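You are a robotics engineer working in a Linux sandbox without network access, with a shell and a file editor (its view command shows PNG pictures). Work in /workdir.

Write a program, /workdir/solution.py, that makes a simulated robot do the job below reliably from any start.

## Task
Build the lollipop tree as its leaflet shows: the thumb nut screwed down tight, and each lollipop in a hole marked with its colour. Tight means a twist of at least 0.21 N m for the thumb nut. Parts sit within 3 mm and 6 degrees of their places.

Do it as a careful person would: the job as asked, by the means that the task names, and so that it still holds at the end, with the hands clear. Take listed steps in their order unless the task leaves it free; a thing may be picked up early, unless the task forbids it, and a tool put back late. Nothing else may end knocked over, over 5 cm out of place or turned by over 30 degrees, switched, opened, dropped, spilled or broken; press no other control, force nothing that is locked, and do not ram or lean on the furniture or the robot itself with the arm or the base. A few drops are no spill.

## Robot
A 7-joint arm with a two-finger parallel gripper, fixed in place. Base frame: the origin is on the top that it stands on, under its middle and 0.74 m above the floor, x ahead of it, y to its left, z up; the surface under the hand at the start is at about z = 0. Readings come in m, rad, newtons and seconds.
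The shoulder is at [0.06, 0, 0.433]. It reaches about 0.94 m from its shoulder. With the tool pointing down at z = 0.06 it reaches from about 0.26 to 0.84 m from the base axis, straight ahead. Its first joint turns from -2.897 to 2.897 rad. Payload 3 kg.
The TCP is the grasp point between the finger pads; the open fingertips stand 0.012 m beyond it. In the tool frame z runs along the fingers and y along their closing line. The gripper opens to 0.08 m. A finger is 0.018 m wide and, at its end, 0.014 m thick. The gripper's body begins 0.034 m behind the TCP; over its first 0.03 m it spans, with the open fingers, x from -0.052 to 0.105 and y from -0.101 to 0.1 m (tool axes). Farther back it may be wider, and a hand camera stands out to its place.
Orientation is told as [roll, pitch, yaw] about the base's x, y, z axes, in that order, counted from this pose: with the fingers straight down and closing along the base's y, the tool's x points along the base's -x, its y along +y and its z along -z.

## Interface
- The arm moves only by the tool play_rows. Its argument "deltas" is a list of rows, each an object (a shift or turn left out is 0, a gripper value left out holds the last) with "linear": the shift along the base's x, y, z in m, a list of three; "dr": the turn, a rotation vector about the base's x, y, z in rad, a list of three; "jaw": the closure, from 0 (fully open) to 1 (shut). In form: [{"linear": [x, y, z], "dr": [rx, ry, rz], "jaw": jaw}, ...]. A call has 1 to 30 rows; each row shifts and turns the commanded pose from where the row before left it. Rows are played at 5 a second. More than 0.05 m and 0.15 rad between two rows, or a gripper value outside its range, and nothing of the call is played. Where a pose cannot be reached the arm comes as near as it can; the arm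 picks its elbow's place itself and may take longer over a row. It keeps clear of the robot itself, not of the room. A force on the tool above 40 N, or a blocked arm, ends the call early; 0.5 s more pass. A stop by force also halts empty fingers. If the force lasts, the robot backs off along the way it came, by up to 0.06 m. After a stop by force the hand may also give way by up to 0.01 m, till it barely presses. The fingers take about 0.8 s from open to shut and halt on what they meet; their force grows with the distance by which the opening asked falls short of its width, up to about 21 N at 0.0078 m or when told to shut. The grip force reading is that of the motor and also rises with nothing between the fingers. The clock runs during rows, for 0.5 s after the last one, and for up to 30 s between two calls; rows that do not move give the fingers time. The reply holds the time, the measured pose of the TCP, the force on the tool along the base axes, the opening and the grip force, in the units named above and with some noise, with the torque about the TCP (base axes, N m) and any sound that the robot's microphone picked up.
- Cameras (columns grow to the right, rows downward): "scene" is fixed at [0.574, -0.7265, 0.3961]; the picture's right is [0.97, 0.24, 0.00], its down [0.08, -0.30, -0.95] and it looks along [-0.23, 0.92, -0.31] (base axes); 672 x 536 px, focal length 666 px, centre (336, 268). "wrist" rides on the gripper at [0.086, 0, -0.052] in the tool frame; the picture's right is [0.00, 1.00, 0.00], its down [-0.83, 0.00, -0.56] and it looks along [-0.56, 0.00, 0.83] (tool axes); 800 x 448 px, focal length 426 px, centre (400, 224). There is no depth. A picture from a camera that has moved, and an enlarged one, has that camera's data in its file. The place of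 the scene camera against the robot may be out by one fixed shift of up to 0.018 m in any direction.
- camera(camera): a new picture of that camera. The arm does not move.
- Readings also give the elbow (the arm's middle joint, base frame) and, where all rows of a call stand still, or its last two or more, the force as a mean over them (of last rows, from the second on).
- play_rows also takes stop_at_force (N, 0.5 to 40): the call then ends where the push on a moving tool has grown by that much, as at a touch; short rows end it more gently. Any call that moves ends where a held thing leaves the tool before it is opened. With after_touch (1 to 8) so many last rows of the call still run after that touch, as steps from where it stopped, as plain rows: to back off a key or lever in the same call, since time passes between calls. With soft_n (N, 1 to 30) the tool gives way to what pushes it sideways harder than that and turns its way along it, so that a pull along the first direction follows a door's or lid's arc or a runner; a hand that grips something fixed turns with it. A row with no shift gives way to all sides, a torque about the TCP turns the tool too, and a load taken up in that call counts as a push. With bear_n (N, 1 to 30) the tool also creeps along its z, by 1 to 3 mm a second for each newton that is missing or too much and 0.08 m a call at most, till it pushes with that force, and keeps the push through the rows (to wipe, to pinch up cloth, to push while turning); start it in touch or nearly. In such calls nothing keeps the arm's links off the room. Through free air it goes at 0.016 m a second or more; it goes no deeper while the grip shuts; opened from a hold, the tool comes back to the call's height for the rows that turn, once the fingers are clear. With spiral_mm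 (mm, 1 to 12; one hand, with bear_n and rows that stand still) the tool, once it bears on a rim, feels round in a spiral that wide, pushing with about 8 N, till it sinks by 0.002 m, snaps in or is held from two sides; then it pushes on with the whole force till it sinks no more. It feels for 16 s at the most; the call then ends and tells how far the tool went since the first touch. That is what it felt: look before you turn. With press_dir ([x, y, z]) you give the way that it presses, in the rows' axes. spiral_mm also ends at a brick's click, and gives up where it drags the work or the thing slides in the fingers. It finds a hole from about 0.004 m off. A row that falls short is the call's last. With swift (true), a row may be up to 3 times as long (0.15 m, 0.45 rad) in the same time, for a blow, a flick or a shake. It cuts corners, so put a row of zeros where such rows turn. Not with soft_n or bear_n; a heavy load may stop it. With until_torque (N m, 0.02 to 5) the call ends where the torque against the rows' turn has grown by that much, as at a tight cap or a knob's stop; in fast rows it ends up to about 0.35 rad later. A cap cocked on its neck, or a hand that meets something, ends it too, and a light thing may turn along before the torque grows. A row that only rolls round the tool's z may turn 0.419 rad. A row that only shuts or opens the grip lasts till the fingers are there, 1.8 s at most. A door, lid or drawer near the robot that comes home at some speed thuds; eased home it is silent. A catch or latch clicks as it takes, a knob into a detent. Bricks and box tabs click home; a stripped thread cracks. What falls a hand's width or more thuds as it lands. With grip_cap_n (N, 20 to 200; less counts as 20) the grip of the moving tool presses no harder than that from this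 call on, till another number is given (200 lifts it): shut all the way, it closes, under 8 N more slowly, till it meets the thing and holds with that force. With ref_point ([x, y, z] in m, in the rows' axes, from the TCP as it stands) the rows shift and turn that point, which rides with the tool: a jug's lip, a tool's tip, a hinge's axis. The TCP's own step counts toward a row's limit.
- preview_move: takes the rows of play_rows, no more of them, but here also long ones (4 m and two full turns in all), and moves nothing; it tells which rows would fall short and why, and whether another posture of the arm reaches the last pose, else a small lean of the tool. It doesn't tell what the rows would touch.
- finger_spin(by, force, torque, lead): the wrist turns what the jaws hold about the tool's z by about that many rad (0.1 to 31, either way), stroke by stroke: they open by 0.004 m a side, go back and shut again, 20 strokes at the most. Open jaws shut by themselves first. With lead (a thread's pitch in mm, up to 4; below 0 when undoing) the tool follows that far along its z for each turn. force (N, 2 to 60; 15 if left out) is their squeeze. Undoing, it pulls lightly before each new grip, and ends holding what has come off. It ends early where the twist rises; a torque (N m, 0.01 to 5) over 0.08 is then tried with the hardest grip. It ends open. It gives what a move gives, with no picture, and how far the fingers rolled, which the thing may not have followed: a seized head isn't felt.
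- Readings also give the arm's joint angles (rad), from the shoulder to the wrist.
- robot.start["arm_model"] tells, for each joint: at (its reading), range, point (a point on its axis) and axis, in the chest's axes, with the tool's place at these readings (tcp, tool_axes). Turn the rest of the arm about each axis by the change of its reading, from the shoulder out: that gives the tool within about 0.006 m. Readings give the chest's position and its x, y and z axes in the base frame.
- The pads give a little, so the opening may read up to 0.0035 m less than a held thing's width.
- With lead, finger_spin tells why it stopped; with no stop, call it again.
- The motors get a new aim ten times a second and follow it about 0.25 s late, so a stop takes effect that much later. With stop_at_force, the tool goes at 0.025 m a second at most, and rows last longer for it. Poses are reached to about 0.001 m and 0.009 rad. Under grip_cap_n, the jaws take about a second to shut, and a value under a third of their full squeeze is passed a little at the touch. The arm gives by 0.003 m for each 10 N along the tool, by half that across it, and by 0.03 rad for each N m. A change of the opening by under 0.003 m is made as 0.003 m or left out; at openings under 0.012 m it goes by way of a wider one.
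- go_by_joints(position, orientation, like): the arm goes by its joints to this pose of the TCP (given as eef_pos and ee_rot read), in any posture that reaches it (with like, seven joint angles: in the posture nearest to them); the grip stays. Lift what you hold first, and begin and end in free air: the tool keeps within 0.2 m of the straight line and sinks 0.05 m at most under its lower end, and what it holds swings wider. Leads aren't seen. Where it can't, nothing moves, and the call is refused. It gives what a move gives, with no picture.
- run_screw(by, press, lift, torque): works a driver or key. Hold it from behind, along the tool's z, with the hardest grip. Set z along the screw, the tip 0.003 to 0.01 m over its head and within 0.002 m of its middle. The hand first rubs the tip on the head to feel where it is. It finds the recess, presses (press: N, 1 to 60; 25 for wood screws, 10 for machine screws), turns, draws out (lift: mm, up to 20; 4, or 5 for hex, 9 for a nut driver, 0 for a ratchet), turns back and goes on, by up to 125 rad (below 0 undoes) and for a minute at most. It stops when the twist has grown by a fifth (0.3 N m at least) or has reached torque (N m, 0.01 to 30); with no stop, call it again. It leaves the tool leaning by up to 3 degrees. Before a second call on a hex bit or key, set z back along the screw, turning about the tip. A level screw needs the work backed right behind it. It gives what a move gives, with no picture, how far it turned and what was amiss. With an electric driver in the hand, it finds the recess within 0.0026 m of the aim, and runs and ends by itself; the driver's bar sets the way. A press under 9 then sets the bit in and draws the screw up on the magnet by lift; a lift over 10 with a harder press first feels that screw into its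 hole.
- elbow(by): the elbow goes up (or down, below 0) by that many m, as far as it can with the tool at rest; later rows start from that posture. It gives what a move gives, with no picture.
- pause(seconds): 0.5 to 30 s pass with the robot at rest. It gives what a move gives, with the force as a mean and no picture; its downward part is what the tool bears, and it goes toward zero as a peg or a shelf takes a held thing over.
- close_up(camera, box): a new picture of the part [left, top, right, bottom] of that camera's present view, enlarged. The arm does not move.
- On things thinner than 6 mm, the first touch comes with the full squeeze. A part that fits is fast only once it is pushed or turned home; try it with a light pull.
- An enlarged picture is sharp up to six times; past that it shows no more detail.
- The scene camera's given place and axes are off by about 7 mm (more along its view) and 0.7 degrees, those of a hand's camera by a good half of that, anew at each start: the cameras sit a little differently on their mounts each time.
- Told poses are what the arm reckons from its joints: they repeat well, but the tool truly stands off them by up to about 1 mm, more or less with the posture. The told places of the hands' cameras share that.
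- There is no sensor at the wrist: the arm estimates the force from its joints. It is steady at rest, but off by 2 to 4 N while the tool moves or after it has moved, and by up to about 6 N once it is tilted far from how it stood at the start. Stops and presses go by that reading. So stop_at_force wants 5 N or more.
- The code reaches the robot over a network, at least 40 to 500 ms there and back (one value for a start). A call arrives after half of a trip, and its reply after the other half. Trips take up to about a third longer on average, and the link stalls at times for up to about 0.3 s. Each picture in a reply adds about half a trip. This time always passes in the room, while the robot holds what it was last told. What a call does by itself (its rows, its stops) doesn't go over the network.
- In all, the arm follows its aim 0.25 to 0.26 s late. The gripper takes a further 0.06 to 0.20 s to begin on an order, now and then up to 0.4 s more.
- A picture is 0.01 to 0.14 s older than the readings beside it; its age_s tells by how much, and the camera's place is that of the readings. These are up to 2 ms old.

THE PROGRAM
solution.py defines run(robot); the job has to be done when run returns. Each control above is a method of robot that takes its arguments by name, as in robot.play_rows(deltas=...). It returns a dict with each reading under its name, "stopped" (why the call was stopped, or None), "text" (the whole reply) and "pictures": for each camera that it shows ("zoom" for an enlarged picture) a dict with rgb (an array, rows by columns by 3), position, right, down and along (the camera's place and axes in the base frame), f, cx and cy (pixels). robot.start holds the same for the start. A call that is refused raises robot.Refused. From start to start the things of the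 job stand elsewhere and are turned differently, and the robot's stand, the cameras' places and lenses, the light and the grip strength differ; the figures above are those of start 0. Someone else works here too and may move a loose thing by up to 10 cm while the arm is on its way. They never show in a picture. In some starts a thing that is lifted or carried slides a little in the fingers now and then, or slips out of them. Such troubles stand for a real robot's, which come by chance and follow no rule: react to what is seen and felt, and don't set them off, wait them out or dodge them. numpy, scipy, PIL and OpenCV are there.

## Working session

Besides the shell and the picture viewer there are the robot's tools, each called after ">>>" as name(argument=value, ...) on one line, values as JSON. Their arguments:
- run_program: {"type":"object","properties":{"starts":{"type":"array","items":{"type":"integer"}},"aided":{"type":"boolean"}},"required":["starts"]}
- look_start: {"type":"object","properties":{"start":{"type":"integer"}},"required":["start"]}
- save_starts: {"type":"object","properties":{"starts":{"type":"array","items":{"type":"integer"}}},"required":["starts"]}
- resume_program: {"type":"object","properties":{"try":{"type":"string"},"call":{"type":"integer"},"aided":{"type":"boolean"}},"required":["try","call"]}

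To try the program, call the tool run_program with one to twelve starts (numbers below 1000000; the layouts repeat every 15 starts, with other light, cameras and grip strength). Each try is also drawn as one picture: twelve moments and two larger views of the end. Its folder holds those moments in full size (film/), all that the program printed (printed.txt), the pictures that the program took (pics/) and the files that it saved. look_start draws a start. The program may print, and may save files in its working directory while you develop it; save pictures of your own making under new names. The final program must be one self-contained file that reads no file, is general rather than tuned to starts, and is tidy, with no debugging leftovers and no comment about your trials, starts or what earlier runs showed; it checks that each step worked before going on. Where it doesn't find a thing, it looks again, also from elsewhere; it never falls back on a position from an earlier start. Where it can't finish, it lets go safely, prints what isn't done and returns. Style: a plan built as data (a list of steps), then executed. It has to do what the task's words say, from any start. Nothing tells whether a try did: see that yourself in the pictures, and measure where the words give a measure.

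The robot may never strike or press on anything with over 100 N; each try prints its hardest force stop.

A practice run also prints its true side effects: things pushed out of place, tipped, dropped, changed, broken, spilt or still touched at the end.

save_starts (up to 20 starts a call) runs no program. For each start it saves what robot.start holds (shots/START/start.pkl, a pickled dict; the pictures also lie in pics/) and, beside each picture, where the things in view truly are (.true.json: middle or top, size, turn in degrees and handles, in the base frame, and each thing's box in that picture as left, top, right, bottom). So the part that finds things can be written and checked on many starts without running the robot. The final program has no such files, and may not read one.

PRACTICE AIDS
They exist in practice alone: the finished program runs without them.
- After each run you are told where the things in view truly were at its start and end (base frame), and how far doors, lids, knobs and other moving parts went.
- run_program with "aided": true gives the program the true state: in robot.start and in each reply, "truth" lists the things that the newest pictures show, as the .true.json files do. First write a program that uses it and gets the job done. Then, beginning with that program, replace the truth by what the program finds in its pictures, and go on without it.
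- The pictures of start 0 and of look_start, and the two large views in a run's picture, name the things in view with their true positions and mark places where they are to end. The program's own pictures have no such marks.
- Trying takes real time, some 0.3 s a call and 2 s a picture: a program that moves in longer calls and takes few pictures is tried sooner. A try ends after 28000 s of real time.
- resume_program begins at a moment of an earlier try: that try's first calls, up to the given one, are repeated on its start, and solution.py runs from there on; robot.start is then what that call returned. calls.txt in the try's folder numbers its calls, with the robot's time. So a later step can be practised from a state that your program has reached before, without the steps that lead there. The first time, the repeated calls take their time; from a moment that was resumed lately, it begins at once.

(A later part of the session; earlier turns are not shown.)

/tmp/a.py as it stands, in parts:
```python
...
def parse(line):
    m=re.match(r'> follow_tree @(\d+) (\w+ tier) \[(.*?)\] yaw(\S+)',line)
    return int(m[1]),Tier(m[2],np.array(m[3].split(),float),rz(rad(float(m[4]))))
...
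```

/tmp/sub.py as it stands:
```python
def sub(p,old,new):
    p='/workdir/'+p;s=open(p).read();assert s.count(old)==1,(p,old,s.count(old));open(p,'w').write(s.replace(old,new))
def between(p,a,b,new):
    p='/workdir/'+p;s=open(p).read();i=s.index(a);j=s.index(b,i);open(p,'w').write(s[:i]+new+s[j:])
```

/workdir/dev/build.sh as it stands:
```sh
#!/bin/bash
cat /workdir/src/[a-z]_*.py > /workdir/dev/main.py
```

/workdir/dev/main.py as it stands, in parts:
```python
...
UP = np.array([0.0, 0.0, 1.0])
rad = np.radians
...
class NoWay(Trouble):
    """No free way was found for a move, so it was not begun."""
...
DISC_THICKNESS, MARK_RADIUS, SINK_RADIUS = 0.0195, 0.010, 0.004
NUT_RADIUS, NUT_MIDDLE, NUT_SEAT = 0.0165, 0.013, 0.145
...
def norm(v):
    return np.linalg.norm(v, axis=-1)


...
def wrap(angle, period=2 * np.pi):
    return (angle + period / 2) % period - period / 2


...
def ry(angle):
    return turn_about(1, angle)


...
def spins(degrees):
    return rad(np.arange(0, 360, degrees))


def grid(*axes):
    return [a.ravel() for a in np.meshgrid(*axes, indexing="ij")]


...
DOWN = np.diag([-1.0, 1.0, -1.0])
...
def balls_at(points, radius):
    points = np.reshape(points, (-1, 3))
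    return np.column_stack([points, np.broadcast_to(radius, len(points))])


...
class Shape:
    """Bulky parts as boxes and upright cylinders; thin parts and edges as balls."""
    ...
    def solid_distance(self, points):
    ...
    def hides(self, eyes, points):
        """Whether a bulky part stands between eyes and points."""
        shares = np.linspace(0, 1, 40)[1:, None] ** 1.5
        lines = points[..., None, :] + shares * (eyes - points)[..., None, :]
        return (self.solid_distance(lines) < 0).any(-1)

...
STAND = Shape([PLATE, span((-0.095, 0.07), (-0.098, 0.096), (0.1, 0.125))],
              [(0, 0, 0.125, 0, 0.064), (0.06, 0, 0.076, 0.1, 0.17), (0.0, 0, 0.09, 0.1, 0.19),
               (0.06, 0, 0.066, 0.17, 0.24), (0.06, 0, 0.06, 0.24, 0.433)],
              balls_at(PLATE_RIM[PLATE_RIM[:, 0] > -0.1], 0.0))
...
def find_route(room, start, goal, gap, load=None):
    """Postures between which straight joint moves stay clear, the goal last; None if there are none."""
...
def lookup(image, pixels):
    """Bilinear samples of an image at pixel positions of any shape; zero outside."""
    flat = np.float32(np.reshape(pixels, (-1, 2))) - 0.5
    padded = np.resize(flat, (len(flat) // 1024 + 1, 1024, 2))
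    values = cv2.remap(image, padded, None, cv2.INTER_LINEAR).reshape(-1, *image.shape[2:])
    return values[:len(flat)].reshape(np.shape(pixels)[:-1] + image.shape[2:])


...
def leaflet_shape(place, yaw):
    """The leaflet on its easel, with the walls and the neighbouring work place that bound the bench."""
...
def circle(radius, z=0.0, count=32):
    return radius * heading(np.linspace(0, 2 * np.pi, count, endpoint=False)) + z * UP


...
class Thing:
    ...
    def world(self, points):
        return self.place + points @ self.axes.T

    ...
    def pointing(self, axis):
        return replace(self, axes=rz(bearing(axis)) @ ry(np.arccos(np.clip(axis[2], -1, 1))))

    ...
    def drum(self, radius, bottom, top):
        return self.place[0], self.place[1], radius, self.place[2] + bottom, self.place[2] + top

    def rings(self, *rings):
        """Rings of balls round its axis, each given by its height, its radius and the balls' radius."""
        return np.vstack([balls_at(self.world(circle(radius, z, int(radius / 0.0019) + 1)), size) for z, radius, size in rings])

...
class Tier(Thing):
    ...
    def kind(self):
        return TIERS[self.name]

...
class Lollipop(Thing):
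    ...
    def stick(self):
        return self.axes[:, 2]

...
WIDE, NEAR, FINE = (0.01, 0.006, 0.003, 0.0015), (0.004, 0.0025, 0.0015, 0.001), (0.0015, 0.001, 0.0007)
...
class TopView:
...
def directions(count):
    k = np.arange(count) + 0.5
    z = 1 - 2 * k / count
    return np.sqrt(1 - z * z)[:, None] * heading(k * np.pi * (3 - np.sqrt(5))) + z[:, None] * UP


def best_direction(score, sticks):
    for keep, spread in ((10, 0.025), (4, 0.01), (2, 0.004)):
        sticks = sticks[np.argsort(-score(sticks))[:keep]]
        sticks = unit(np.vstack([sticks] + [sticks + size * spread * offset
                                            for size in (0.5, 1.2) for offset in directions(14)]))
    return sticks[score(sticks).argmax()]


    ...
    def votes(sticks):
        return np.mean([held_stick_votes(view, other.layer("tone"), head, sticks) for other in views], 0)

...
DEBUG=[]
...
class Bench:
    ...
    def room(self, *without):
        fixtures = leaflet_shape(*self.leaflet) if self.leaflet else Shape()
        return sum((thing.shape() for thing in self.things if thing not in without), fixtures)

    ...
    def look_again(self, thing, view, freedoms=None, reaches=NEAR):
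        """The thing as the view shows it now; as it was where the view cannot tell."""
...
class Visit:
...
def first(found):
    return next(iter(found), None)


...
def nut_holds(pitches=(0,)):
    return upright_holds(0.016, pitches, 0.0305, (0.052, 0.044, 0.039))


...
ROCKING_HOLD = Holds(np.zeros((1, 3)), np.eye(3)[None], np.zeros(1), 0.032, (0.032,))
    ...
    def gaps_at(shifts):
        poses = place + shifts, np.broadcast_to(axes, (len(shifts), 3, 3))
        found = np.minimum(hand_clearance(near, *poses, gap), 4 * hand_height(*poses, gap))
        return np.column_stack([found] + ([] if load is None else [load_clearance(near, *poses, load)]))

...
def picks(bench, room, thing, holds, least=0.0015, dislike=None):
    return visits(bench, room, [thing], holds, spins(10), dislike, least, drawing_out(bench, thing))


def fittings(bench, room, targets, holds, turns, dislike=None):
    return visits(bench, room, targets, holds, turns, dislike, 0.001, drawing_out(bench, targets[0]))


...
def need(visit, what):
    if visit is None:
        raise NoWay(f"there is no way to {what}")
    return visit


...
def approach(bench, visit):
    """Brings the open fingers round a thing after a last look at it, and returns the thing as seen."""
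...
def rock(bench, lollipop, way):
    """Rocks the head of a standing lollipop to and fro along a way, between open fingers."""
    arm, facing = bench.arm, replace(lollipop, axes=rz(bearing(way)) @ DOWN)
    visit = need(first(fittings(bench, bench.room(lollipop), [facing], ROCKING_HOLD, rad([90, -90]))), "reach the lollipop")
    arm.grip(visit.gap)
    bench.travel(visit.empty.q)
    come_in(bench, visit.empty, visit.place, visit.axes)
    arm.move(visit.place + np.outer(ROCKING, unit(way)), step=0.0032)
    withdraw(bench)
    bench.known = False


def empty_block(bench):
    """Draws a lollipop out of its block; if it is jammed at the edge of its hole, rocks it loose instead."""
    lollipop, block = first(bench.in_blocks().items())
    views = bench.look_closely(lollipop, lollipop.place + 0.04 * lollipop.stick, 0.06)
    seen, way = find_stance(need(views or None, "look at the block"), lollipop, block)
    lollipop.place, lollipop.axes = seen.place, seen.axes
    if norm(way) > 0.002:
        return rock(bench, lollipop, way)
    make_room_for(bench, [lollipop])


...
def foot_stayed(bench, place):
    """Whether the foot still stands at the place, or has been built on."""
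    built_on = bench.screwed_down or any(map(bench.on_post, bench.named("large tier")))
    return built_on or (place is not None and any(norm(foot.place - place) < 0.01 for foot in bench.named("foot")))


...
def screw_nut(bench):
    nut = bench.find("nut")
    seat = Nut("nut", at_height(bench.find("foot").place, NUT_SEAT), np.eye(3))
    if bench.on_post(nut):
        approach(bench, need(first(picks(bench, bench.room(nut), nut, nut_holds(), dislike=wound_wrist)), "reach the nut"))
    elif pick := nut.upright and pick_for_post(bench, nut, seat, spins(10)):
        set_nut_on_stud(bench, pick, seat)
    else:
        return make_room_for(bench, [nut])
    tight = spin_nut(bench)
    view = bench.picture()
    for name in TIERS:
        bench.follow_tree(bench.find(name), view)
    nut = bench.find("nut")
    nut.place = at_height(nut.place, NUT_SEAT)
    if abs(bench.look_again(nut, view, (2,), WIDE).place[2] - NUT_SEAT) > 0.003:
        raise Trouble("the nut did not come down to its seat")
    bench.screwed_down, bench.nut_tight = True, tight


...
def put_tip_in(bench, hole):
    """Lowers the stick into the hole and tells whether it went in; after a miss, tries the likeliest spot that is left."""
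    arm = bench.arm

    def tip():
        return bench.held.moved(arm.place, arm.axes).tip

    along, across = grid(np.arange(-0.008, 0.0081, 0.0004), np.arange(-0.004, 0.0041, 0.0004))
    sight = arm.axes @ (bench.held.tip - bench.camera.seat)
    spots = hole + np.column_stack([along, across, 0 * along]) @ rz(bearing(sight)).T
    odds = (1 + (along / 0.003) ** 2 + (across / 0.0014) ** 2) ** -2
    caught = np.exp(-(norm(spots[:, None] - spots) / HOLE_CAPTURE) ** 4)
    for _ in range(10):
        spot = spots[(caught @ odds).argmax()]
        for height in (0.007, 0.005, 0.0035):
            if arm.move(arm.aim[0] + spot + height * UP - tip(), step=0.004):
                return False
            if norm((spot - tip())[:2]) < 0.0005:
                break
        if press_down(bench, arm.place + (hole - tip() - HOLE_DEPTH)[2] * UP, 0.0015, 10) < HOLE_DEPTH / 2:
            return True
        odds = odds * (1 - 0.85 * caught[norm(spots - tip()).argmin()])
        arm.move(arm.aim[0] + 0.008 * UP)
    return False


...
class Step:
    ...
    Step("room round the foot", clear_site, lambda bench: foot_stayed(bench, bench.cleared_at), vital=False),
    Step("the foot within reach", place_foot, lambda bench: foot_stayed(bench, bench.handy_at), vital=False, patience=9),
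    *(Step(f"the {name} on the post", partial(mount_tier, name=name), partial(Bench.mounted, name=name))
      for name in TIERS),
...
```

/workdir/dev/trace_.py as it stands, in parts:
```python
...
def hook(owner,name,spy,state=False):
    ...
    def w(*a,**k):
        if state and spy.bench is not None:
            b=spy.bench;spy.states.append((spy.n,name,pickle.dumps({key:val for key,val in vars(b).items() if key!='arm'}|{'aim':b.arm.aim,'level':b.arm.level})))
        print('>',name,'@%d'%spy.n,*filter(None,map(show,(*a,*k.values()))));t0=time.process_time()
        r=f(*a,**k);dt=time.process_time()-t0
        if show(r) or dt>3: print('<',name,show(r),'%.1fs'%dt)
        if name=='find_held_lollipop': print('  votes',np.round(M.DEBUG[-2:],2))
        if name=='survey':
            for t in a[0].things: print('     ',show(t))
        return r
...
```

```bash
cd /workdir; cat src/a_head.py src/c_robot.py src/g_bench.py
```

```text
"""Builds the lollipop tree: two tiers on the post, the thumb nut, then twelve lollipops."""
from collections import Counter
from contextlib import contextmanager, suppress
from dataclasses import dataclass, field, replace
from functools import lru_cache, partial
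from itertools import islice, product
from typing import Callable

import cv2
import numpy as np
from scipy.spatial.transform import Rotation

UP = np.array([0.0, 0.0, 1.0])
rad = np.radians


class Trouble(Exception):
    """An attempt did not work out."""


class NoWay(Trouble):
    """No free way was found for a move, so it was not begun."""


# ---------------------------------------------------------------- the kit (metres)

FOOT_RADIUS, FOOT_THICKNESS, COLLAR_RADIUS, COLLAR_TOP = 0.066, 0.016, 0.022, 0.035
POST_SIDE, POST_SHOULDER, STUD_TOP = 0.014, 0.141, 0.158
DISC_THICKNESS, MARK_RADIUS, SINK_RADIUS = 0.0195, 0.010, 0.004
NUT_RADIUS, NUT_MIDDLE, NUT_SEAT = 0.0165, 0.013, 0.145
BORE_RADIUS, THREAD_LENGTH, THREAD_PITCH_MM = 0.004, 0.0075, 1.25
NUT_PROFILE = (0.011, 0.0), (0.0156, 0.007), (0.0156, 0.0201), (0.0108, 0.0252)
HEAD_RADIUS, BELT_RADIUS, STICK_RADIUS, STICK_REACH = 0.0127, 0.0134, 0.0019, 0.0805
HEAD_HEIGHT, HOLE_DEPTH, TWIST = 0.0129, 0.016, ((0.003, 0.0175), (0.0062, 0.0255))
BLOCK_LENGTH, BLOCK_HEIGHT, BLOCK_PITCH = 0.22, 0.028, 0.055
BLOCK_WIDTHS = {"wide block": 0.11, "long block": 0.055}
SHEET_WIDTH, SHEET_LENGTH, SHEET_SLOPE, SHEET_DEPTH = 0.42, 0.297, rad(62), 0.195
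BENCH_SIDE = 0.58
SHEET_ROWS, SHEET_COLUMNS = (0.0, 0.008, 0.094, 0.181, 0.268, 0.297), (-0.21, -0.2, -0.067, 0.067, 0.2, 0.21)


@dataclass(frozen=True)
class TierKind:
    radius: float
    height: float
    hub: float
    ring: float
    seat: float
    marks: tuple  # colour and angle from a flat of the square bore


LOLLIPOP_COLOURS = ("green", "red", "yellow")
TIERS = {
    "large tier": TierKind(0.09, 0.06, 0.017, 0.077, 0.035,
                           tuple(("yellow" if k % 2 else "red", k * np.pi / 4) for k in range(8))),
    "small tier": TierKind(0.05, 0.05, 0.016, 0.038, 0.095,
                           tuple(("green", k * np.pi / 4) for k in (1, 3, 5, 7))),
}


# ---------------------------------------------------------------- small geometry

def norm(v):
    return np.linalg.norm(v, axis=-1)


def unit(v):
    return v / norm(v)[..., None]


def heading(angle):
    return np.stack([np.cos(angle), np.sin(angle), np.zeros_like(angle)], -1)


def bearing(v):
    return np.arctan2(v[..., 1], v[..., 0])


def wrap(angle, period=2 * np.pi):
    return (angle + period / 2) % period - period / 2


def at_height(point, z):
    return np.array([point[0], point[1], z])


def turn_about(axis, angle):
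    angle = np.asarray(angle, float)
    i, j = (axis + 1) % 3, (axis + 2) % 3
    matrix = np.zeros(angle.shape + (3, 3))
    matrix[..., axis, axis] = 1
    matrix[..., i, i] = matrix[..., j, j] = np.cos(angle)
    matrix[..., j, i] = np.sin(angle)
    matrix[..., i, j] = -matrix[..., j, i]
    return matrix


def rx(angle):
    return turn_about(0, angle)


def ry(angle):
    return turn_about(1, angle)


def rz(angle):
    return turn_about(2, angle)


def turned(vector):
    return Rotation.from_rotvec(vector).as_matrix()


def turn_between(start, end):
    return Rotation.from_matrix(end @ np.swapaxes(start, -1, -2)).as_rotvec()


def swing(a, b):
    """The least rotation that takes unit vector a to unit vector b."""
    axis = np.cross(a, b)
    return turned(axis / np.maximum(norm(axis), 1e-9)[..., None]
                  * np.arctan2(norm(axis), (a * b).sum(-1))[..., None])


def spins(degrees):
    return rad(np.arange(0, 360, degrees))


def grid(*axes):
    return [a.ravel() for a in np.meshgrid(*axes, indexing="ij")]




# ---------------------------------------------------------------- driving the robot

OPEN_GAP = 0.08


def floats(values):
    return [float(v) for v in values]


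class Arm:
    """The robot, with its readings and its commanded pose kept track of; heights count from the table."""

    def __init__(self, robot):
        self.robot, self.level = robot, 0.0
        self.note(robot.start)
        self.aim = self.place, self.axes

    def note(self, reply):
        self.place = reply["eef_pos"] + self.level * UP
        self.axes = Rotation.from_euler("xyz", reply["ee_rot"]).as_matrix() @ DOWN
        self.q, self.gap = np.array(reply["joint angles"]), reply["finger_gap"]

    def set_level(self, level):
        rise, self.level = (level - self.level) * UP, level
        self.place, self.aim = self.place + rise, (self.aim[0] + rise, self.aim[1])

    def call(self, control, **arguments):
        try:
            reply = getattr(self.robot, control)(**arguments)
        except self.robot.Refused as refusal:
            raise Trouble(f"{control} was refused: {refusal}") from None
        if "eef_pos" in reply:
            self.note(reply)
        return reply

    def play(self, rows, **options):
        """Plays rows, and tells whether they were cut short."""
        reply = self.call("play_rows", deltas=rows, **options)
        for row in rows:
            self.aim = self.aim[0] + row.get("linear", 0), turned(row.get("dr", (0, 0, 0))) @ self.aim[1]
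        cut = reply["stopped"] is not None or "out of reach" in reply["text"]
        if cut or "bear_n" in options:
            self.aim = self.place, self.axes
        return cut

    def move(self, places, axes=None, step=0.025, **options):
        """Straight legs through the places, turning on the first; tells whether they were cut short."""
        rows, turn = [], np.zeros(3) if axes is None else turn_between(self.aim[1], axes)
        for shift in np.diff(np.vstack([self.aim[0], places]), axis=0):
            count = int(max(norm(shift) / step, norm(turn) / 0.1)) + 1
            rows += [{"linear": floats(shift / count), "dr": floats(turn / count)}] * count
            turn = np.zeros(3)
        return any(self.play(rows[k:k + 30], **options) for k in range(0, len(rows), 30))

    def grip(self, gap):
        self.play([{"jaw": float(np.clip(1 - gap / OPEN_GAP, 0, 1))}])

    def go(self, goal):
        """A straight move of the joints, made in shorter legs where a long one is refused."""
        place, axes = tool_pose(goal)
        length = np.abs(goal - self.q).max()
        if length < 1.4:
            try:
                reply = self.call("go_by_joints", position=floats(place), like=floats(goal),
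                                  orientation=floats(Rotation.from_matrix(axes @ DOWN).as_euler("xyz")))
            except Trouble:
                if length < 0.3:
                    if self.move(place + self.level * UP, axes):
                        raise
                    return
            else:
                if reply["stopped"] is not None:
                    self.aim = self.place, self.axes
                    raise Trouble("the arm was stopped on its way")
                self.aim = place + self.level * UP, axes
                return
        for q in np.linspace(self.q, goal, max(2, int(length / 1.2) + 1) + 1)[1:]:
            self.go(q)


# ---------------------------------------------------------------- the bench: what is known, and looking again

BUSY_SPACE = Shape([span((-2, 2), (-2, 2), (0, 0.2))])
OVERVIEW = ((-0.3, -0.36), (-0.3, -0.06), (0.03, -0.1), (0.36, -0.06), (0.36, -0.36), (0.03, -0.36))
INVENTORY = {"foot": 1, "nut": 1, "red": 4, "yellow": 4, "green": 4, **dict.fromkeys([*TIERS, *BLOCK_WIDTHS], 1)}


def camera_axes(azimuth, tilt, roll):
    """Axes of a camera that looks down, leaning by tilt so that it looks toward azimuth."""
    return rz(azimuth) @ ry(-tilt) @ rz(roll - azimuth) @ DOWN


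class Bench:
    """The things on the table and in the hand, as last seen."""

    def __init__(self, robot):
        self.arm = Arm(robot)
        self.camera = Camera(robot.start["pictures"]["wrist"], self.arm.place, self.arm.axes)
        self.leaflet, self.things, self.surveys = None, [], 0
        self.held, self.holds = None, None  # the thing in the hand, in the tool's frame, and the kind of its hold
        self.way_out = None  # the places by which the hand gets clear from where it is
        self.setbacks = []  # the visits that did not work out
        self.cleared_at = self.handy_at = None  # where the foot stood when it had room round it, and was within reach
        self.known = self.checked = self.post_measured = self.screwed_down = self.nut_tight = False

    def named(self, name):
        return [thing for thing in self.things if thing.name == name]

    def find(self, name):
        if not self.named(name):
            raise Trouble(f"the {name} was not found")
        return self.named(name)[0]

    def room(self, *without):
        fixtures = leaflet_shape(*self.leaflet) if self.leaflet else Shape()
        return sum((thing.shape() for thing in self.things if thing not in without), fixtures)

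    def on_post(self, thing):
        return any(norm((thing.place - foot.place)[:2]) < 0.006 for foot in self.named("foot"))

    def mounted(self, name):
        return any(self.on_post(tier) and abs(tier.place[2] - tier.kind.seat) < 0.003 for tier in self.named(name))

    def holes(self, colour):
        return [(tier, k) for name in TIERS if self.mounted(name) for tier in self.named(name)
                for k, (mark, _) in enumerate(tier.holes()) if mark == colour]

    def planted(self, colour):
        """For each hole of the colour, the lollipop that stands in it, or None."""
        return [next((lollipop for lollipop in self.named(colour) if seated_in(tier.holes()[k][1], lollipop)), None)
                for tier, k in self.holes(colour)]

    def in_blocks(self):
        """The lollipops that stand in a block, each with its block."""
        return {lollipop: block for lollipop, block in product(self.things, self.things)
                if isinstance(lollipop, Lollipop) and isinstance(block, Block) and lollipop.upright
                and block.shape().solid_distance(lollipop.shank) < 0}

    def loose(self, *colours):
        return [lollipop for colour in colours for lollipop in self.named(colour)
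                if lollipop not in [*self.planted(colour), *self.in_blocks()]]

    def travel(self, goal):
        """Goes to a posture; as far as the ends allow, it keeps out of where things could have been moved to."""
        arm, room, ends = self.arm, self.room(), np.array([self.arm.q, goal])
        load = None if self.held is None else self.held.shape().balls
        berths = [BUSY_SPACE] + [thing.shape().widened(margin) for thing in self.things
                                 if isinstance(thing, (Foot, Tier)) for margin in (0.1, 0.05)]
        berths = [berth for berth in berths if clearance(berth, ends, arm.gap, load).min() > 0.005]
        route = (berths and find_route(sum(berths, room), *ends, arm.gap, load)) or find_route(room, *ends, arm.gap, load)
        if route is None:
            raise NoWay("there is no free way")
        for q in route:
            arm.go(q)

    def picture(self):
        picture = self.arm.call("camera", camera="wrist")["pictures"]["wrist"]
        return View(self.camera, picture, (self.arm.place, self.arm.axes), self.arm.gap)

    def zoom(self, view, points):
        """An enlarged picture of the part of the present view that holds the points."""
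        pixels = view.project(points)
        half = np.maximum((np.ptp(pixels, axis=0) / view.size).max() / 2, 1 / 12).clip(0, 0.5) * view.size
        middle = np.clip((pixels.min(0) + pixels.max(0)) / 2, half, view.size - half)
        box = [int(v) for v in np.concatenate([middle - half, middle + half])]
        picture = self.arm.call("close_up", camera="wrist", box=box)["pictures"]["zoom"]
        return View(self.camera, picture, view.reading, view.gap)

    def look_at(self, target, distance, azimuth, tilt, roll, cost):
        """Takes a picture of the target from the handiest of the given sides, with the hand above everything."""
        room, axes = self.room() + BUSY_SPACE, camera_axes(azimuth, tilt, roll)
        places, tools = self.camera.hand_poses(target - np.reshape(distance, (-1, 1)) * axes[..., 2], axes)
        free = hand_clearance((room + OWN_BODY).around(target, 0.7, 0.1), places, tools, self.arm.gap) > 0.015
        order = np.argsort(np.where(free, cost, np.inf))[:min(200, free.sum())]
        q, effort = best_postures(room, places[order], tools[order], self.arm.q)
        for k in np.argsort(effort + cost[order])[:min(4, np.isfinite(effort).sum())]:
            with suppress(NoWay):
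                self.travel(q[k])
                return self.picture()
        raise NoWay("there is no free place to look from")

    def look_around(self):
        """Turns the hand on the spot, high over the table, until the leaflet is found."""
        arm, views = self.arm, []
        out = bearing(arm.place - SHOULDER)
        for reach, height in ((0.4, 0.46), (0.36, 0.56)):
            arm.move(at_height(SHOULDER + reach * heading(out), height), step=0.045)
            for wrist in (1.9, 0.63, -0.63, -1.9, -3.14):
                arm.go(np.append(arm.q[:6], wrist))
                views.append(self.picture())
            self.camera.balance_on(views)
            with suppress(Trouble):
                self.leaflet = find_leaflet(views)
                return views
        raise Trouble("the leaflet was not found")

    def overview(self, slant):
        """Pictures that cover the table in front of the leaflet, from straight above or slanting toward the robot."""
        place, yaw = self.leaflet
        azimuth, tilt, roll = grid(rad(np.arange(0, 360, 45)), rad([0, 10, 20, 30, 40]), yaw + rad(np.arange(0, 360, 30)))
        azimuth, tilt, roll = (a[(tilt > 0) | (azimuth == 0)] for a in (azimuth, tilt, roll))
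        views, spots = [], [place + rz(yaw) @ (across, ahead, 0) for across, ahead in OVERVIEW]
        nearest = np.argmin(norm(np.array(spots) - self.arm.place)) if self.surveys else 0
        treetop = [foot.place + 0.1 * UP for foot in self.named("foot") if self.screwed_down]
        for target in spots[nearest:] + spots[:nearest] + treetop:
            sight = camera_axes(azimuth, tilt, roll)[..., 2]
            wanted = np.sin(slant) * heading(bearing(-target) + self.surveys % 3 - 1) - np.cos(slant) * UP
            cost = 2 * norm(sight - wanted) + 0.6 * np.abs(np.cos(roll - yaw)) + STAND.hides(target - 0.44 * sight, target)
            with suppress(NoWay):
                views.append(self.look_at(target, 0.44, azimuth, tilt, roll, cost))
        return views

    def survey(self):
        """Finds all things afresh; while any is missing, looks from other sides too."""
        views = [] if self.leaflet else self.look_around()
        for slant in rad([0, 35]):
            views += self.overview(slant)
            if not views:
                raise Trouble("the bench could not be looked at")
            if not self.surveys:
                self.leaflet = calibrate_on_bench(self.camera, views, self.leaflet)
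                self.arm.set_level(self.camera.level)
            self.surveys += 1
            self.things = find_things(views, self.leaflet, self.screwed_down)
            if all(len(self.named(name)) == count for name, count in INVENTORY.items()):
                return

    def look_closely(self, thing, target, radius):
        """Enlarged pictures of the thing's surroundings from three sides."""
        azimuth, tilt, roll = grid(spins(30), rad([20, 35]), spins(30))
        eyes = target - 0.39 * camera_axes(azimuth, tilt, roll)[..., 2]
        cost, views = 5.0 * (self.room(thing) + STAND).hides(eyes, target) - 4 * tilt, []
        for side in bearing(target) + rad([-120, 0, 120]):
            with suppress(NoWay):
                view = self.look_at(target, 0.39, azimuth, tilt, roll, cost + 1.5 * np.abs(wrap(azimuth - side)))
                views.append(self.zoom(view, target + circle(radius)))
        return views

    def inspect_nut(self, nut):
        """Notes how the loose nut lies."""
        if views := self.look_closely(nut, nut.middle, 0.03):
            seen = find_lean(views, nut)
            nut.place, nut.axes = seen.place, seen.axes

    def look_again(self, thing, view, freedoms=None, reaches=NEAR):
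        """The thing as the view shows it now; as it was where the view cannot tell."""
        room = self.room(thing).around(thing.place, 0.4) + STAND
        close = isinstance(thing, Lollipop) and view.depth(thing.place) < 0.25
        model = thing.taken_as(WholeLollipop) if close else thing
        sidelong = close and thing.upright and view.eye[2] < thing.place[2] + 0.06
        freedoms = freedoms or (FREE if sidelong else model.slides)
        fitted = fit(model, [view], freedoms, reaches, (0.004, 0.06))
        found, due = support(fitted, view, room)
        if isinstance(thing, Tier) and found > 0.2 * due:
            fitted = fit(fitted.taken_as(GlossyTier), [view], freedoms, FINE, (0.002, 0.03))
            found, due = support(fitted, view, room)
        if due < 16:
            return thing
        if found < 0.5 * due:
            raise Trouble(f"the {thing.title} is not where it was")
        return fitted.taken_as(type(thing))

    def follow_tree(self, tier, view):
        """Measures a mounted tier, and moves the whole tree along with it."""
        fitted = self.look_again(tier, view, UPRIGHT, WIDE[1:])
        if abs(fitted.place[2] - tier.kind.seat) > 0.004:
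            raise Trouble(f"the {tier.name} is not in its seat")
        turn = rz(fitted.yaw - tier.yaw)
        shift = at_height(fitted.place - turn @ tier.place, 0)
        for thing in self.things:
            if thing.name == "foot" or (thing.place[2] > 0.03 and norm((thing.place - fitted.place)[:2]) < 0.095):
                thing.place, thing.axes = shift + turn @ thing.place, turn @ thing.axes
        return fitted
```

```bash
cd /workdir; sed -n 45,55p src/e_things.py; sed -n 100,110p src/e_things.py; echo; sed -n 214,225p src/f_find.py; echo; sed -n 310,357p src/f_find.py; echo; sed -n 68,76p src/h_plan.py; sed -n 180,193p src/h_plan.py; sed -n 372,383p src/h_plan.py; grep -n "spins\|first" src/b_arm.py; grep -n "def need" -A8 src/*.py; grep -n "def first" -A4 src/*.py
```

```text
    def taken_as(self, kind):
        return kind(self.name, self.place, self.axes)

    def drum(self, radius, bottom, top):
        return self.place[0], self.place[1], radius, self.place[2] + bottom, self.place[2] + top

    def rings(self, *rings):
        """Rings of balls round its axis, each given by its height, its radius and the balls' radius."""
        return np.vstack([balls_at(self.world(circle(radius, z, int(radius / 0.0019) + 1)), size) for z, radius, size in rings])

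    def outlines(self, view):
    def patches(self, view):
        return [(colour, hole + circle(MARK_RADIUS, count=24) @ self.axes.T) for colour, hole in self.holes()]

    def shape(self):
        kind, size = self.kind, DISC_THICKNESS / 4
        return Shape(drums=[self.drum(kind.radius, 0, DISC_THICKNESS), self.drum(kind.hub, 0, kind.height)],
                     balls=self.rings((size, kind.radius - size, 1.3 * size), (3 * size, kind.radius - size, 1.3 * size),
                                      (2 * size, 0.55 * kind.radius, 2 * size), (kind.height - 0.003, kind.hub - 0.003, 0.004)))


class GlossyTier(Tier):


    def score(sticks):
        tips = lollipop.place + STICK_REACH * sticks
        inside = room.solid_distance(lollipop.place + STATIONS[:, None] * sticks[:, None]) < -0.002
        resting = 3 * (sticks[:, 2] < -0.99) if aloft else np.exp(-((tips[:, 2] - STICK_RADIUS) / 0.002) ** 2)
        return (sum(stick_votes(view, lollipop, sticks, inside) for view in views) + 0.1 * resting
                - 2 * (tips[:, 2] < -0.001) - 0.5 * inside[:, :7].any(1))

    drop = np.clip((lollipop.place[2] - STICK_RADIUS) / STICK_REACH, -1, 1)
    return lollipop.pointing(best_direction(score, np.vstack([directions(2500), circle(np.sqrt(1 - drop ** 2), -drop, 240)])))





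def held_stick_votes(view, tones, lollipop, sticks):
    """For each direction, how well a near view shows the two sides of a stick that ends where it should."""
    stations = np.concatenate([np.linspace(0.034, STICK_REACH - 0.005, 14),
                               STICK_REACH + 0.001 * np.array([-3.1, -2.3, -1.5, -0.7, 0.0, 1.1, 1.7, 2.4])])
    points = lollipop.place + stations[:, None] * sticks[:, None]
    pixels = view.project(points)
    side = sideways(pixels) * view.focal / view.depth(points)[..., None]
    left, a, middle, b, right = (lookup(tones, pixels + across * side) for across in (-0.0028, -0.001, 0, 0.001, 0.0028))
    sides = (np.tanh(norm(left - a) / 0.12) + np.tanh(norm(right - b) / 0.12)) / 2
    core = (a + 2 * middle + b) / 4
    ridge, steps = norm(core - left) + norm(core - right) - norm(left - right), norm(np.diff(core, axis=1))
    inside, beyond = ridge[:, 15:19].min(1), ridge[:, 19:].mean(1)
    ending = (inside - beyond) / (inside + 2 * beyond + 0.04)
    evenness = (steps[:, 18] - steps[:, 10:17].max(1)) / (steps[:, 10:19].max(1) + 0.04)
    return sides[:, :18].mean(1) + 0.35 * ending + 0.25 * evenness


def find_held_lollipop(views, held):
    """The lollipop between the fingers, measured afresh as far as the views show it; poses are in the tool's frame."""
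    view, (place, axes) = views[-1], views[-1].hand
    expected = found = held.moved(place, axes).taken_as(WrappedHead)
    across = unit(np.cross(expected.place - view.eye, axes[:, 1]))
    pitch, skew = grid(rad(np.arange(-30, 31, 0.75)), rad(np.arange(-14, 14.1, 0.5)))

    def votes(sticks):
        return np.mean([held_stick_votes(view, other.layer("tone"), head, sticks) for other in views], 0)

    def score(sticks):
        moved = norm(view.ray(view.project(head.place + STICK_REACH * sticks)) - unit(expected.tip - view.eye))
        return votes(sticks) + 0.12 * np.exp(-(moved / 0.006) ** 2) - 0.8 * norm(sticks - expected.stick)

    for _ in range(2):
        head = expected.pointing(found.stick)
        slide = max(np.arange(-0.012, 0.0121, 0.001),
                    key=lambda d: support(head.shifted(d * across), view, reach=0.001)[0] - 500 * abs(d))
        head = fit(head.shifted(slide * across), [view], FREE, FINE, (0.0005, 0))
        stick = best_direction(score, axes @ ry(pitch) @ rz(skew) @ held.stick)
        clear = votes(stick[None])[0] > CLEAR_STICK
        DEBUG.append(votes(stick[None])[0])
        found = head.pointing(stick if clear else expected.stick)
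    if not confirmed(found, [view], share=0.3):
        raise Trouble("the lollipop is not between the fingers")
    if clear:
        found = fit(found.taken_as(WholeLollipop), [view], ANYHOW, (0.0004,), (0.0002, 0.01))
    return found.taken_as(Lollipop).seen_from(place, axes)
DEBUG=[]


def turning_holds():
    """Holds on the nut's middle from any side of its axis; the nearer to its top, the better it can be stood up."""
    pitch, k = grid(rad(np.arange(-170, 181, 10)), np.arange(3))
    axes, offsets = np.swapaxes(ry(pitch) @ DOWN, 1, 2), np.array([(0, 0, 0.002), (-0.003, 0, 0.004), (0.003, 0, 0.004)])
    return replace(nut_holds(), places=offsets[k] - NUT_MIDDLE * axes[..., 2], axes=axes,
                   costs=3 * np.abs(pitch) + 0.3 * (k > 0))


        poses = place + shifts, np.broadcast_to(axes, (len(shifts), 3, 3))
        found = np.minimum(hand_clearance(near, *poses, gap), 4 * hand_height(*poses, gap))
        return np.column_stack([found] + ([] if load is None else [load_clearance(near, *poses, load)]))

    needed = np.minimum(gaps_at(np.zeros((1, 3))), 0.005) - 0.001
    if rise:
        needed[:, 1:][needed[:, 1:] < 0] = -1  # what is threaded on or stuck in something
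    for legs in legs_away(axes, load is not None, rise):
        corners = np.cumsum([np.zeros(3)] + legs, 0)
        between = np.vstack([np.linspace(a, b, int(norm(b - a) / 0.007) + 2) for a, b in zip(corners, corners[1:])])
        if gaps_at(corners[-1:]).min() > 0.016 and all((gaps_at(part) > needed).all() for part in (between[2::5], between)):
            path = track(q, place + corners[1:], axes)
            if (path is not None and np.min(arm_clearance(room, path)) > 0
                    and joint_room(path).min() > min(joint_room(q), 0.07) - 0.008):
    now = site_cost(bench, foot)
    if now < HANDY_COST:
        return None
    reach, way = grid(np.arange(0, 0.15, 0.02), spins(15))
    paths = np.linspace(foot.place, foot.place + reach[:, None] * heading(way), 12)
    gaps = bench.room(foot).distance(paths + HEAD_HEIGHT * UP).min(0)
    from_stand, from_leaflet = (shape.solid_distance(paths[-1] + 0.08 * UP) for shape in (STAND, leaflet_shape(*bench.leaflet)))
    cramped = np.maximum(0, 0.3 - from_stand) ** 2 + 2 * np.maximum(0, 0.21 - from_leaflet) ** 2 + 0.05 * reach ** 2
    spot = paths[-1, np.where(gaps > min(gaps[0] - 0.001, FOOT_RADIUS + 0.008), cramped, np.inf).argmin()]
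    costs = {Foot("foot", spot, rz(foot.yaw + turn)): abs(turn) for turn in rad([0, 15, -15, 30, -30, 45])}
    costs = {site: cost + site_cost(bench, site) for site, cost in costs.items()}
    return min(costs, key=costs.get) if min(costs.values()) < now - 1 else None
53:    first, found = np.arcsin(v6[:, 2] / x4), []
54:    for t5 in (first, wrap(np.pi - first)):
68:    spins = np.stack([axes[..., 2] for _, axes in frames[:7]], -2) * JOINT_SIGN[:, None]
70:    return np.swapaxes(np.concatenate([np.cross(spins, levers), 0.3 * spins], -1), -1, -2)
src/i_hand.py:8:def need(visit, what):
src/i_hand.py-9-    if visit is None:
src/i_hand.py-10-        raise NoWay(f"there is no way to {what}")
src/i_hand.py-11-    return visit
src/i_hand.py-12-
src/i_hand.py-13-
src/i_hand.py-14-@contextmanager
src/i_hand.py-15-def trying(bench, visit):
src/i_hand.py-16-    """Notes the visit as a setback if it ends in trouble, so that another one is chosen next time."""
src/h_plan.py:45:def first(found):
src/h_plan.py-46-    return next(iter(found), None)
src/h_plan.py-47-
src/h_plan.py-48-
src/h_plan.py-49-def tool_poses(places, axes, held_places, held_axes):
```

```bash
cd /workdir; cat src/i_hand.py
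```

```text
# ---------------------------------------------------------------- taking and leaving things

EMPTY_GAP = 0.0012


def need(visit, what):
    if visit is None:
        raise NoWay(f"there is no way to {what}")
    return visit


@contextmanager
def trying(bench, visit):
    """Notes the visit as a setback if it ends in trouble, so that another one is chosen next time."""
    try:
        yield
    except Trouble:
        bench.setbacks.append(visit)
        raise


def come_in(bench, way, place, axes, short=0.0):
    """Feels its way in from the end of a way to a pose, or to a little short of it."""
    arm, bench.way_out = bench.arm, place + way.shifts
    goal = place + short * unit(way.shifts[1])
    for _ in range(2):
        corners = bench.way_out[1:1 + present_leg(bench)][::-1]
        if not arm.move(np.vstack([corners, goal]), axes, stop_at_force=8) or norm(arm.place - goal) < 0.003:
            return
    raise Trouble("the hand met something on its way in")


def present_leg(bench):
    away, lengths = norm(bench.way_out - bench.arm.place), norm(np.diff(bench.way_out, axis=0))
    return int(np.argmin(away[:-1] + away[1:] - lengths))


def withdraw(bench, **options):
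    if bench.way_out is not None:
        if bench.arm.move(bench.way_out[1 + present_leg(bench):], step=0.02, **options):
            raise Trouble("the hand was stopped on its way out")
        bench.way_out = None


def approach(bench, visit):
    """Brings the open fingers round a thing after a last look at it, and returns the thing as seen."""
    bench.arm.grip(visit.gap)
    bench.travel(visit.empty.q)
    seen = bench.look_again(visit.thing, bench.picture())
    come_in(bench, visit.empty, *tool_poses(seen.place, seen.axes, visit.held.place, visit.held.axes))
    return seen


def take(bench, visit):
    with trying(bench, visit):
        arm, seen = bench.arm, approach(bench, visit)
        arm.grip(0)
        if arm.gap < EMPTY_GAP or abs(arm.gap - visit.holds.width) > 0.004:
            arm.grip(visit.gap)
            raise Trouble(f"the fingers did not get the {seen.title}")
        held = seen.seen_from(arm.place, arm.axes)
        bench.held, bench.holds = held.shifted((visit.held.place - held.place) * (0, 1, 0)), visit.holds
        bench.things.remove(visit.thing)
        bench.way_out = arm.aim[0] + visit.loaded.shifts
        withdraw(bench, **({"stop_at_force": 10} if isinstance(seen, (Tier, Nut)) and bench.on_post(seen) else {}))
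        check_hold(bench)


def check_hold(bench):
    if bench.arm.gap < max(EMPTY_GAP, bench.holds.width - 0.005):
        raise Trouble(f"the {bench.held.title} slipped in the fingers")


def travel_to(bench, offers, what):
    """Carries the held thing to the start of the way in of the first visit that it can get to, and returns that."""
    for visit in islice(offers, 4):
        with suppress(NoWay):
            bench.travel(visit.loaded.q)
            return visit
    raise NoWay(f"there is no way to {what}")


def carry(bench, offers):
    visit = travel_to(bench, offers, f"fit the {bench.held.title}")
    check_hold(bench)
    bench.held = visit.held
    return visit


def press_down(bench, place, step, force):
    """Goes down to a little below the place or to a touch, and tells how far above the place the tool stopped."""
    arm = bench.arm
    arm.move(at_height(arm.aim[0], place[2] - 0.006), step=step, stop_at_force=force)
    check_hold(bench)
    return arm.place[2] - place[2]


def let_go(bench, visit, thing):
    bench.arm.grip(visit.gap)
    bench.held = None
    bench.things.append(thing)
    bench.way_out = bench.arm.aim[0] + visit.empty.shifts
    withdraw(bench)


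def put_down(bench):
    """Puts the held thing on a free part of the table, and returns it."""
    visit = travel_to(bench, layings(bench, bench.held, bench.holds), f"put the {bench.held.title} down")
    with suppress(Trouble):
        come_in(bench, visit.loaded, visit.place, visit.axes)
    thing = bench.held.moved(visit.place, visit.axes) if isinstance(bench.held, Tier) else visit.thing
    if isinstance(thing, Lollipop):
        thing = replace(thing, place=at_height(thing.place, HEAD_HEIGHT))
    let_go(bench, visit, thing)
    return thing


def shift(bench, visit):
    """Moves a thing to where it is easy to take."""
    take(bench, visit)
    thing = put_down(bench)
    seen = bench.look_again(thing, bench.picture(), reaches=WIDE)
    thing.place, thing.axes = seen.place, seen.axes
    if isinstance(thing, Nut):
        bench.inspect_nut(thing)


def pick_of_neighbour(bench, things):
    """A visit by which a lollipop that keeps the hand from one of the things can be shifted, or None."""
    loose = bench.loose(*LOLLIPOP_COLOURS)
    for thing in things:
        visit = pick_for_shifting(bench, thing, bench.room(thing, *loose), 0.001)
        if visit:
            places = visit.place + np.vstack([np.linspace(0, way.shifts[1], 6) for way in (visit.empty, visit.loaded)])
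            poses, load = (places, np.broadcast_to(visit.axes, (12, 3, 3))), visit.held.shape().balls
            gaps = {other: min(hand_clearance(other.shape(), *poses, visit.gap).min(),
                               (other.shape().distance(carried(*poses, load[:, :3])) - load[:, 3]).min())
                    for other in loose if other is not thing}
            for other in sorted((other for other in gaps if gaps[other] < 0.02), key=gaps.get):
                pick = pick_for_shifting(bench, other, bench.room(other), 0.0005)
                if pick:
                    return pick
    return None


def make_room_for(bench, things):
    """Shifts one of the things, or a lollipop that is in their way, to where it is easy to take."""
    def pick_of_one(least, *ignored):
        return cheapest(pick_for_shifting(bench, thing, bench.room(thing, *ignored), least) for thing in things)

    shift(bench, need(pick_of_one(0.0015) or pick_of_neighbour(bench, things) or pick_of_one(-0.0005)
                      or pick_of_one(-0.0005, *bench.loose(*LOLLIPOP_COLOURS)), f"take the {things[0].title}"))


def empty_hand(bench):
    """Backs the hand out and puts down what it holds; what sticks on the post is let go there."""
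    arm = bench.arm
    if bench.held is not None and bench.on_post(bench.held.moved(arm.place, arm.axes)):
        try:
            withdraw(bench, stop_at_force=10)
        except Trouble:
            arm.grip(bench.holds.gaps[-1])
            bench.held = None
    with suppress(Trouble):
        withdraw(bench)
    bench.way_out = None
    if bench.held is not None and arm.gap > EMPTY_GAP and not isinstance(bench.held, Foot):
        with suppress(NoWay):
            put_down(bench)
    abandon(bench)


def take_stock(bench):
    """Gets the hand clear and empty, and looks at everything."""
    arm = bench.arm
    empty_hand(bench)
    for rise in (0.16, 0.1, 0.05) if arm.place[2] < 0.2 else ():
        path = track(arm.q, [arm.place + rise * UP], arm.axes)
        gaps = None if path is None else clearance(bench.room(), path, arm.gap)
        if path is not None and gaps.min() > min(gaps[0], 0.01) - 0.001:
            arm.move(arm.aim[0] + rise * UP)
            break
    bench.survey()
    for nut in bench.named("nut"):
        if not bench.on_post(nut):
            bench.inspect_nut(nut)
    bench.known, bench.checked, bench.post_measured = True, True, False


def abandon(bench):
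    """Sets down what is still in the hand, straight below, and lifts the hand clear."""
    arm, held, bench.held = bench.arm, bench.held, None
    if held is not None and arm.gap > EMPTY_GAP:
        arm.move(at_height(arm.aim[0], 0.0), stop_at_force=6)
        arm.grip(bench.holds.gaps[0])
        arm.move(arm.aim[0] + 0.15 * UP)
```

```bash
cd /workdir/dev; sed -n 45,72p ../src/b_arm.py; cat > /tmp/tidy.py <<'EOF'
from sub import *
sub('src/f_find.py',"        DEBUG.append(votes(stick[None])[0])\n","")
sub('src/f_find.py',"DEBUG=[]\n","") if open('/workdir/src/f_find.py').read().endswith('DEBUG=[]\n') else sub('src/f_find.py',"DEBUG=[]","")
sub('dev/trace_.py',"        if name=='find_held_lollipop': print('  votes',np.round(M.DEBUG[-2:],2))\n","")
sub('src/e_things.py',"""        return np.vstack([balls_at(self.world(circle(radius, z, int(radius / 0.0019) + 1)), size) for z, radius, size in rings])""",
"""        return np.vstack([balls_at(self.world(circle(radius, z, int(radius / 0.0019) + 1)), size)
                          for z, radius, size in rings])""")
sub('src/e_things.py',"""        return Shape(drums=[self.drum(kind.radius, 0, DISC_THICKNESS), self.drum(kind.hub, 0, kind.height)],
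                     balls=self.rings((size, kind.radius - size, 1.3 * size), (3 * size, kind.radius - size, 1.3 * size),
                                      (2 * size, 0.55 * kind.radius, 2 * size), (kind.height - 0.003, kind.hub - 0.003, 0.004)))""",
"""        balls = self.rings((size, kind.radius - size, 1.3 * size), (3 * size, kind.radius - size, 1.3 * size),
                           (2 * size, 0.55 * kind.radius, 2 * size), (kind.height - 0.003, kind.hub - 0.003, 0.004))
        return Shape(drums=[self.drum(kind.radius, 0, DISC_THICKNESS), self.drum(kind.hub, 0, kind.height)],
                     balls=balls)""")
sub('src/f_find.py',"""    return lollipop.pointing(best_direction(score, np.vstack([directions(2500), circle(np.sqrt(1 - drop ** 2), -drop, 240)])))""",
"""    to_table = circle(np.sqrt(1 - drop ** 2), -drop, 240)
    return lollipop.pointing(best_direction(score, np.vstack([directions(2500), to_table])))""")
sub('src/f_find.py',"""    left, a, middle, b, right = (lookup(tones, pixels + across * side) for across in (-0.0028, -0.001, 0, 0.001, 0.0028))""",
"""    left, a, middle, b, right = (lookup(tones, pixels + d * side) for d in (-0.0028, -0.001, 0, 0.001, 0.0028))""")
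sub('src/g_bench.py',"""        route = (berths and find_route(sum(berths, room), *ends, arm.gap, load)) or find_route(room, *ends, arm.gap, load)""",
"""        route = ((berths and find_route(sum(berths, room), *ends, arm.gap, load))
                 or find_route(room, *ends, arm.gap, load))""")
sub('src/g_bench.py',"grid(rad(np.arange(0, 360, 45)), rad([0, 10, 20, 30, 40]), yaw + rad(np.arange(0, 360, 30)))","grid(spins(45), rad([0, 10, 20, 30, 40]), yaw + spins(30))")
sub('src/g_bench.py',"""            cost = 2 * norm(sight - wanted) + 0.6 * np.abs(np.cos(roll - yaw)) + STAND.hides(target - 0.44 * sight, target)""",
"""            hidden = STAND.hides(target - 0.44 * sight, target)
            cost = 2 * norm(sight - wanted) + 0.6 * np.abs(np.cos(roll - yaw)) + hidden""")
sub('src/h_plan.py',"""    axes, offsets = np.swapaxes(ry(pitch) @ DOWN, 1, 2), np.array([(0, 0, 0.002), (-0.003, 0, 0.004), (0.003, 0, 0.004)])""",
"""    axes = np.swapaxes(ry(pitch) @ DOWN, 1, 2)
    offsets = np.array([(0, 0, 0.002), (-0.003, 0, 0.004), (0.003, 0, 0.004)])""")
sub('src/h_plan.py',"""        if gaps_at(corners[-1:]).min() > 0.016 and all((gaps_at(part) > needed).all() for part in (between[2::5], between)):""",
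"""        if (gaps_at(corners[-1:]).min() > 0.016
                and all((gaps_at(part) > needed).all() for part in (between[2::5], between))):""")
sub('src/h_plan.py',"""    from_stand, from_leaflet = (shape.solid_distance(paths[-1] + 0.08 * UP) for shape in (STAND, leaflet_shape(*bench.leaflet)))""",
"""    from_stand, from_leaflet = (shape.solid_distance(paths[-1] + 0.08 * UP)
                                for shape in (STAND, leaflet_shape(*bench.leaflet)))""")
sub('src/j_steps.py',"""    visit = need(first(fittings(bench, bench.room(lollipop), [facing], ROCKING_HOLD, rad([90, -90]))), "reach the lollipop")""",
"""    offers = fittings(bench, bench.room(lollipop), [facing], ROCKING_HOLD, rad([90, -90]))
    visit = need(first(offers), "reach the lollipop")""")
sub('src/j_steps.py',"""        approach(bench, need(first(picks(bench, bench.room(nut), nut, nut_holds(), dislike=wound_wrist)), "reach the nut"))""",
"""        offers = picks(bench, bench.room(nut), nut, nut_holds(), dislike=wound_wrist)
        approach(bench, need(first(offers), "reach the nut"))""")
sub('src/j_steps.py',"Lowers the stick into the hole and tells whether it went in; after a miss, tries the likeliest spot that is left.","Lowers the stick into the hole and tells whether it went in; after a miss, tries the likeliest spot left.")
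sub('src/j_steps.py',"""    Step("the foot within reach", place_foot, lambda bench: foot_stayed(bench, bench.handy_at), vital=False, patience=9),""",
"""    Step("the foot within reach", place_foot, lambda bench: foot_stayed(bench, bench.handy_at), vital=False,
         patience=9),""")
sub('src/j_steps.py',"""    if abs(bench.look_again(nut, view, (2,), WIDE).place[2] - NUT_SEAT) > 0.003:""","""    if bench.look_again(nut, view, (2,), WIDE).place[2] > NUT_SEAT + 0.0025:""")
sub('src/j_steps.py','need(views or None, "look at the block")','need(views, "look at the block")')
sub('src/i_hand.py','''def need(visit, what):
    if visit is None:
        raise NoWay(f"there is no way to {what}")
    return visit''','''def need(means, what):
    if not means:
        raise NoWay(f"there is no way to {what}")
    return means''')
sub('src/b_arm.py',"""    first, found = np.arcsin(v6[:, 2] / x4), []
    for t5 in (first, wrap(np.pi - first)):""","""    angle, found = np.arcsin(v6[:, 2] / x4), []
    for t5 in (angle, wrap(np.pi - angle)):""")
sub('src/b_arm.py',"    spins = np.stack([axes","    hinges = np.stack([axes")
sub('src/b_arm.py',"np.cross(spins, levers), 0.3 * spins]","np.cross(hinges, levers), 0.3 * hinges]")
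open('/workdir/dev/build.sh','w').write('''#!/bin/bash
python3 - <<'E'
import glob,re
s='\\n\\n\\n'.join(open(f).read().strip('\\n') for f in sorted(glob.glob('/workdir/src/[a-z]_*.py')))+'\\n'
s=re.sub(r'\\n{4,}','\\n\\n\\n',s)
open('/workdir/dev/main.py','w').write(s)
E
''')
EOF
PYTHONPATH=. python3 /tmp/tidy.py && ./build.sh && awk 'length>120' main.py; cat > lint.py <<'EOF'
import ast,re,collections
s=open('/workdir/dev/main.py').read();t=ast.parse(s)
loads=collections.Counter()
for n in ast.walk(t):
    if isinstance(n,ast.Name) and isinstance(n.ctx,ast.Load): loads[n.id]+=1
    if isinstance(n,ast.Attribute) and isinstance(n.ctx,ast.Load): loads['.'+n.attr]+=1
tops=[]
for n in t.body:
    if isinstance(n,(ast.FunctionDef,ast.ClassDef)): tops.append(n.name)
    elif isinstance(n,ast.Assign): tops+=[x.id for tg in n.targets for x in ast.walk(tg) if isinstance(x,ast.Name)]
    elif isinstance(n,(ast.Import,ast.ImportFrom)): tops+=[a.asname or a.name for a in n.names]
print('unused tops',[x for x in tops if not loads[x]]); print('dups',[x for x,c in collections.Counter(tops).items() if c>1])
for c in t.body:
    if isinstance(c,ast.ClassDef):
        for m in c.body:
            names=[m.name] if isinstance(m,ast.FunctionDef) else [x.id for x in ast.walk(m) if isinstance(x,ast.Name) and isinstance(x.ctx,ast.Store)]
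            for nm in names:
                if not nm.startswith('__') and not loads['.'+nm]: print('unused member',c.name,nm)
for f in ast.walk(t):
    if isinstance(f,ast.FunctionDef):
        st={x.id for x in ast.walk(f) if isinstance(x,ast.Name) and isinstance(x.ctx,ast.Store)}|{a.arg for a in f.args.args}
        ld={x.id for x in ast.walk(f) if isinstance(x,ast.Name) and isinstance(x.ctx,ast.Load)}
        u=[x for x in st-ld if x not in('_','self')]
        if u: print('unused local',f.name,u)
        sh=[x for x in st if x in tops]
        if sh: print('shadow',f.name,sh)
import builtins
alln={x.id for x in ast.walk(t) if isinstance(x,ast.Name) and isinstance(x.ctx,ast.Store)}|{a.arg for x in ast.walk(t) if isinstance(x,ast.arguments) for a in x.args+x.kwonlyargs+[y for y in (x.vararg,x.kwarg) if y]}|{x.name for x in ast.walk(t) if isinstance(x,(ast.FunctionDef,ast.ClassDef,ast.ExceptHandler))}|set(tops)|set(dir(builtins))
print('undefined',[x for x in loads if not x.startswith('.') and x not in alln and loads[x]])
EOF
python3 lint.py
```

```text
    cosine = (upper ** 2 + fore ** 2 - norm(to_shoulder) ** 2) / (2 * upper * fore)
    t4 = (np.arccos(np.clip(cosine, -1, 1)) + np.arctan2(-UPPER_ARM, -ELBOW_OFFSET)
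          - np.arctan2(FOREARM, -ELBOW_OFFSET))
    x4 = ELBOW_OFFSET * (1 - np.cos(t4)) - UPPER_ARM * np.sin(t4)
    y4 = ELBOW_OFFSET * np.sin(t4) - UPPER_ARM * np.cos(t4) - FOREARM
    v6 = np.einsum("nji,nj->ni", link6, to_shoulder)
    keep = (np.abs(cosine) < 1) & (np.abs(v6[:, 2]) < np.abs(x4))
    owner, t7, link6, t4, x4, y4, v6 = (a[keep] for a in (owner, t7, link6, t4, x4, y4, v6))
    first, found = np.arcsin(v6[:, 2] / x4), []
    for t5 in (first, wrap(np.pi - first)):
        t6 = (np.arctan2(y4, x4 * np.cos(t5)) - bearing(v6) + 1) % (2 * np.pi) - 1
        link3 = link6 @ rz(-t6) @ ry(-t5) @ rz(-t4) @ rx(-np.pi / 2)
        t1, t2 = bearing(link3[:, :, 2]), np.arccos(np.clip(link3[:, 2, 2], -1, 1))
        t3 = np.arctan2(link3[:, 2, 1], -link3[:, 2, 0])
        for shoulder in ((t1, t2, t3), (wrap(t1 + np.pi), -t2, wrap(t3 + np.pi))):
            found.append(np.stack([*shoulder, t4, t5, t6, t7], -1))
    q = (np.concatenate(found) - JOINT_ZERO) * JOINT_SIGN
    keep = joint_room(q) > 0.01
    return q[keep], np.tile(owner, 4)[keep]


def jacobian(frames):
    """How the tool shifts and, weighed as a length, turns with each joint."""
    spins = np.stack([axes[..., 2] for _, axes in frames[:7]], -2) * JOINT_SIGN[:, None]
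    levers = np.stack([frames[-1][0] - place for place, _ in frames[:7]], -2)
    return np.swapaxes(np.concatenate([np.cross(spins, levers), 0.3 * spins], -1), -1, -2)


unused tops ['SINK_RADIUS']
dups []
shadow move ['shift']
shadow shifted ['shift']
unused local patches ['view']
unused local patches ['view']
unused local patches ['view']
unused local patches ['view']
unused local patches ['view']
shadow outlines ['run']
shadow follow_tree ['shift']
undefined []
```

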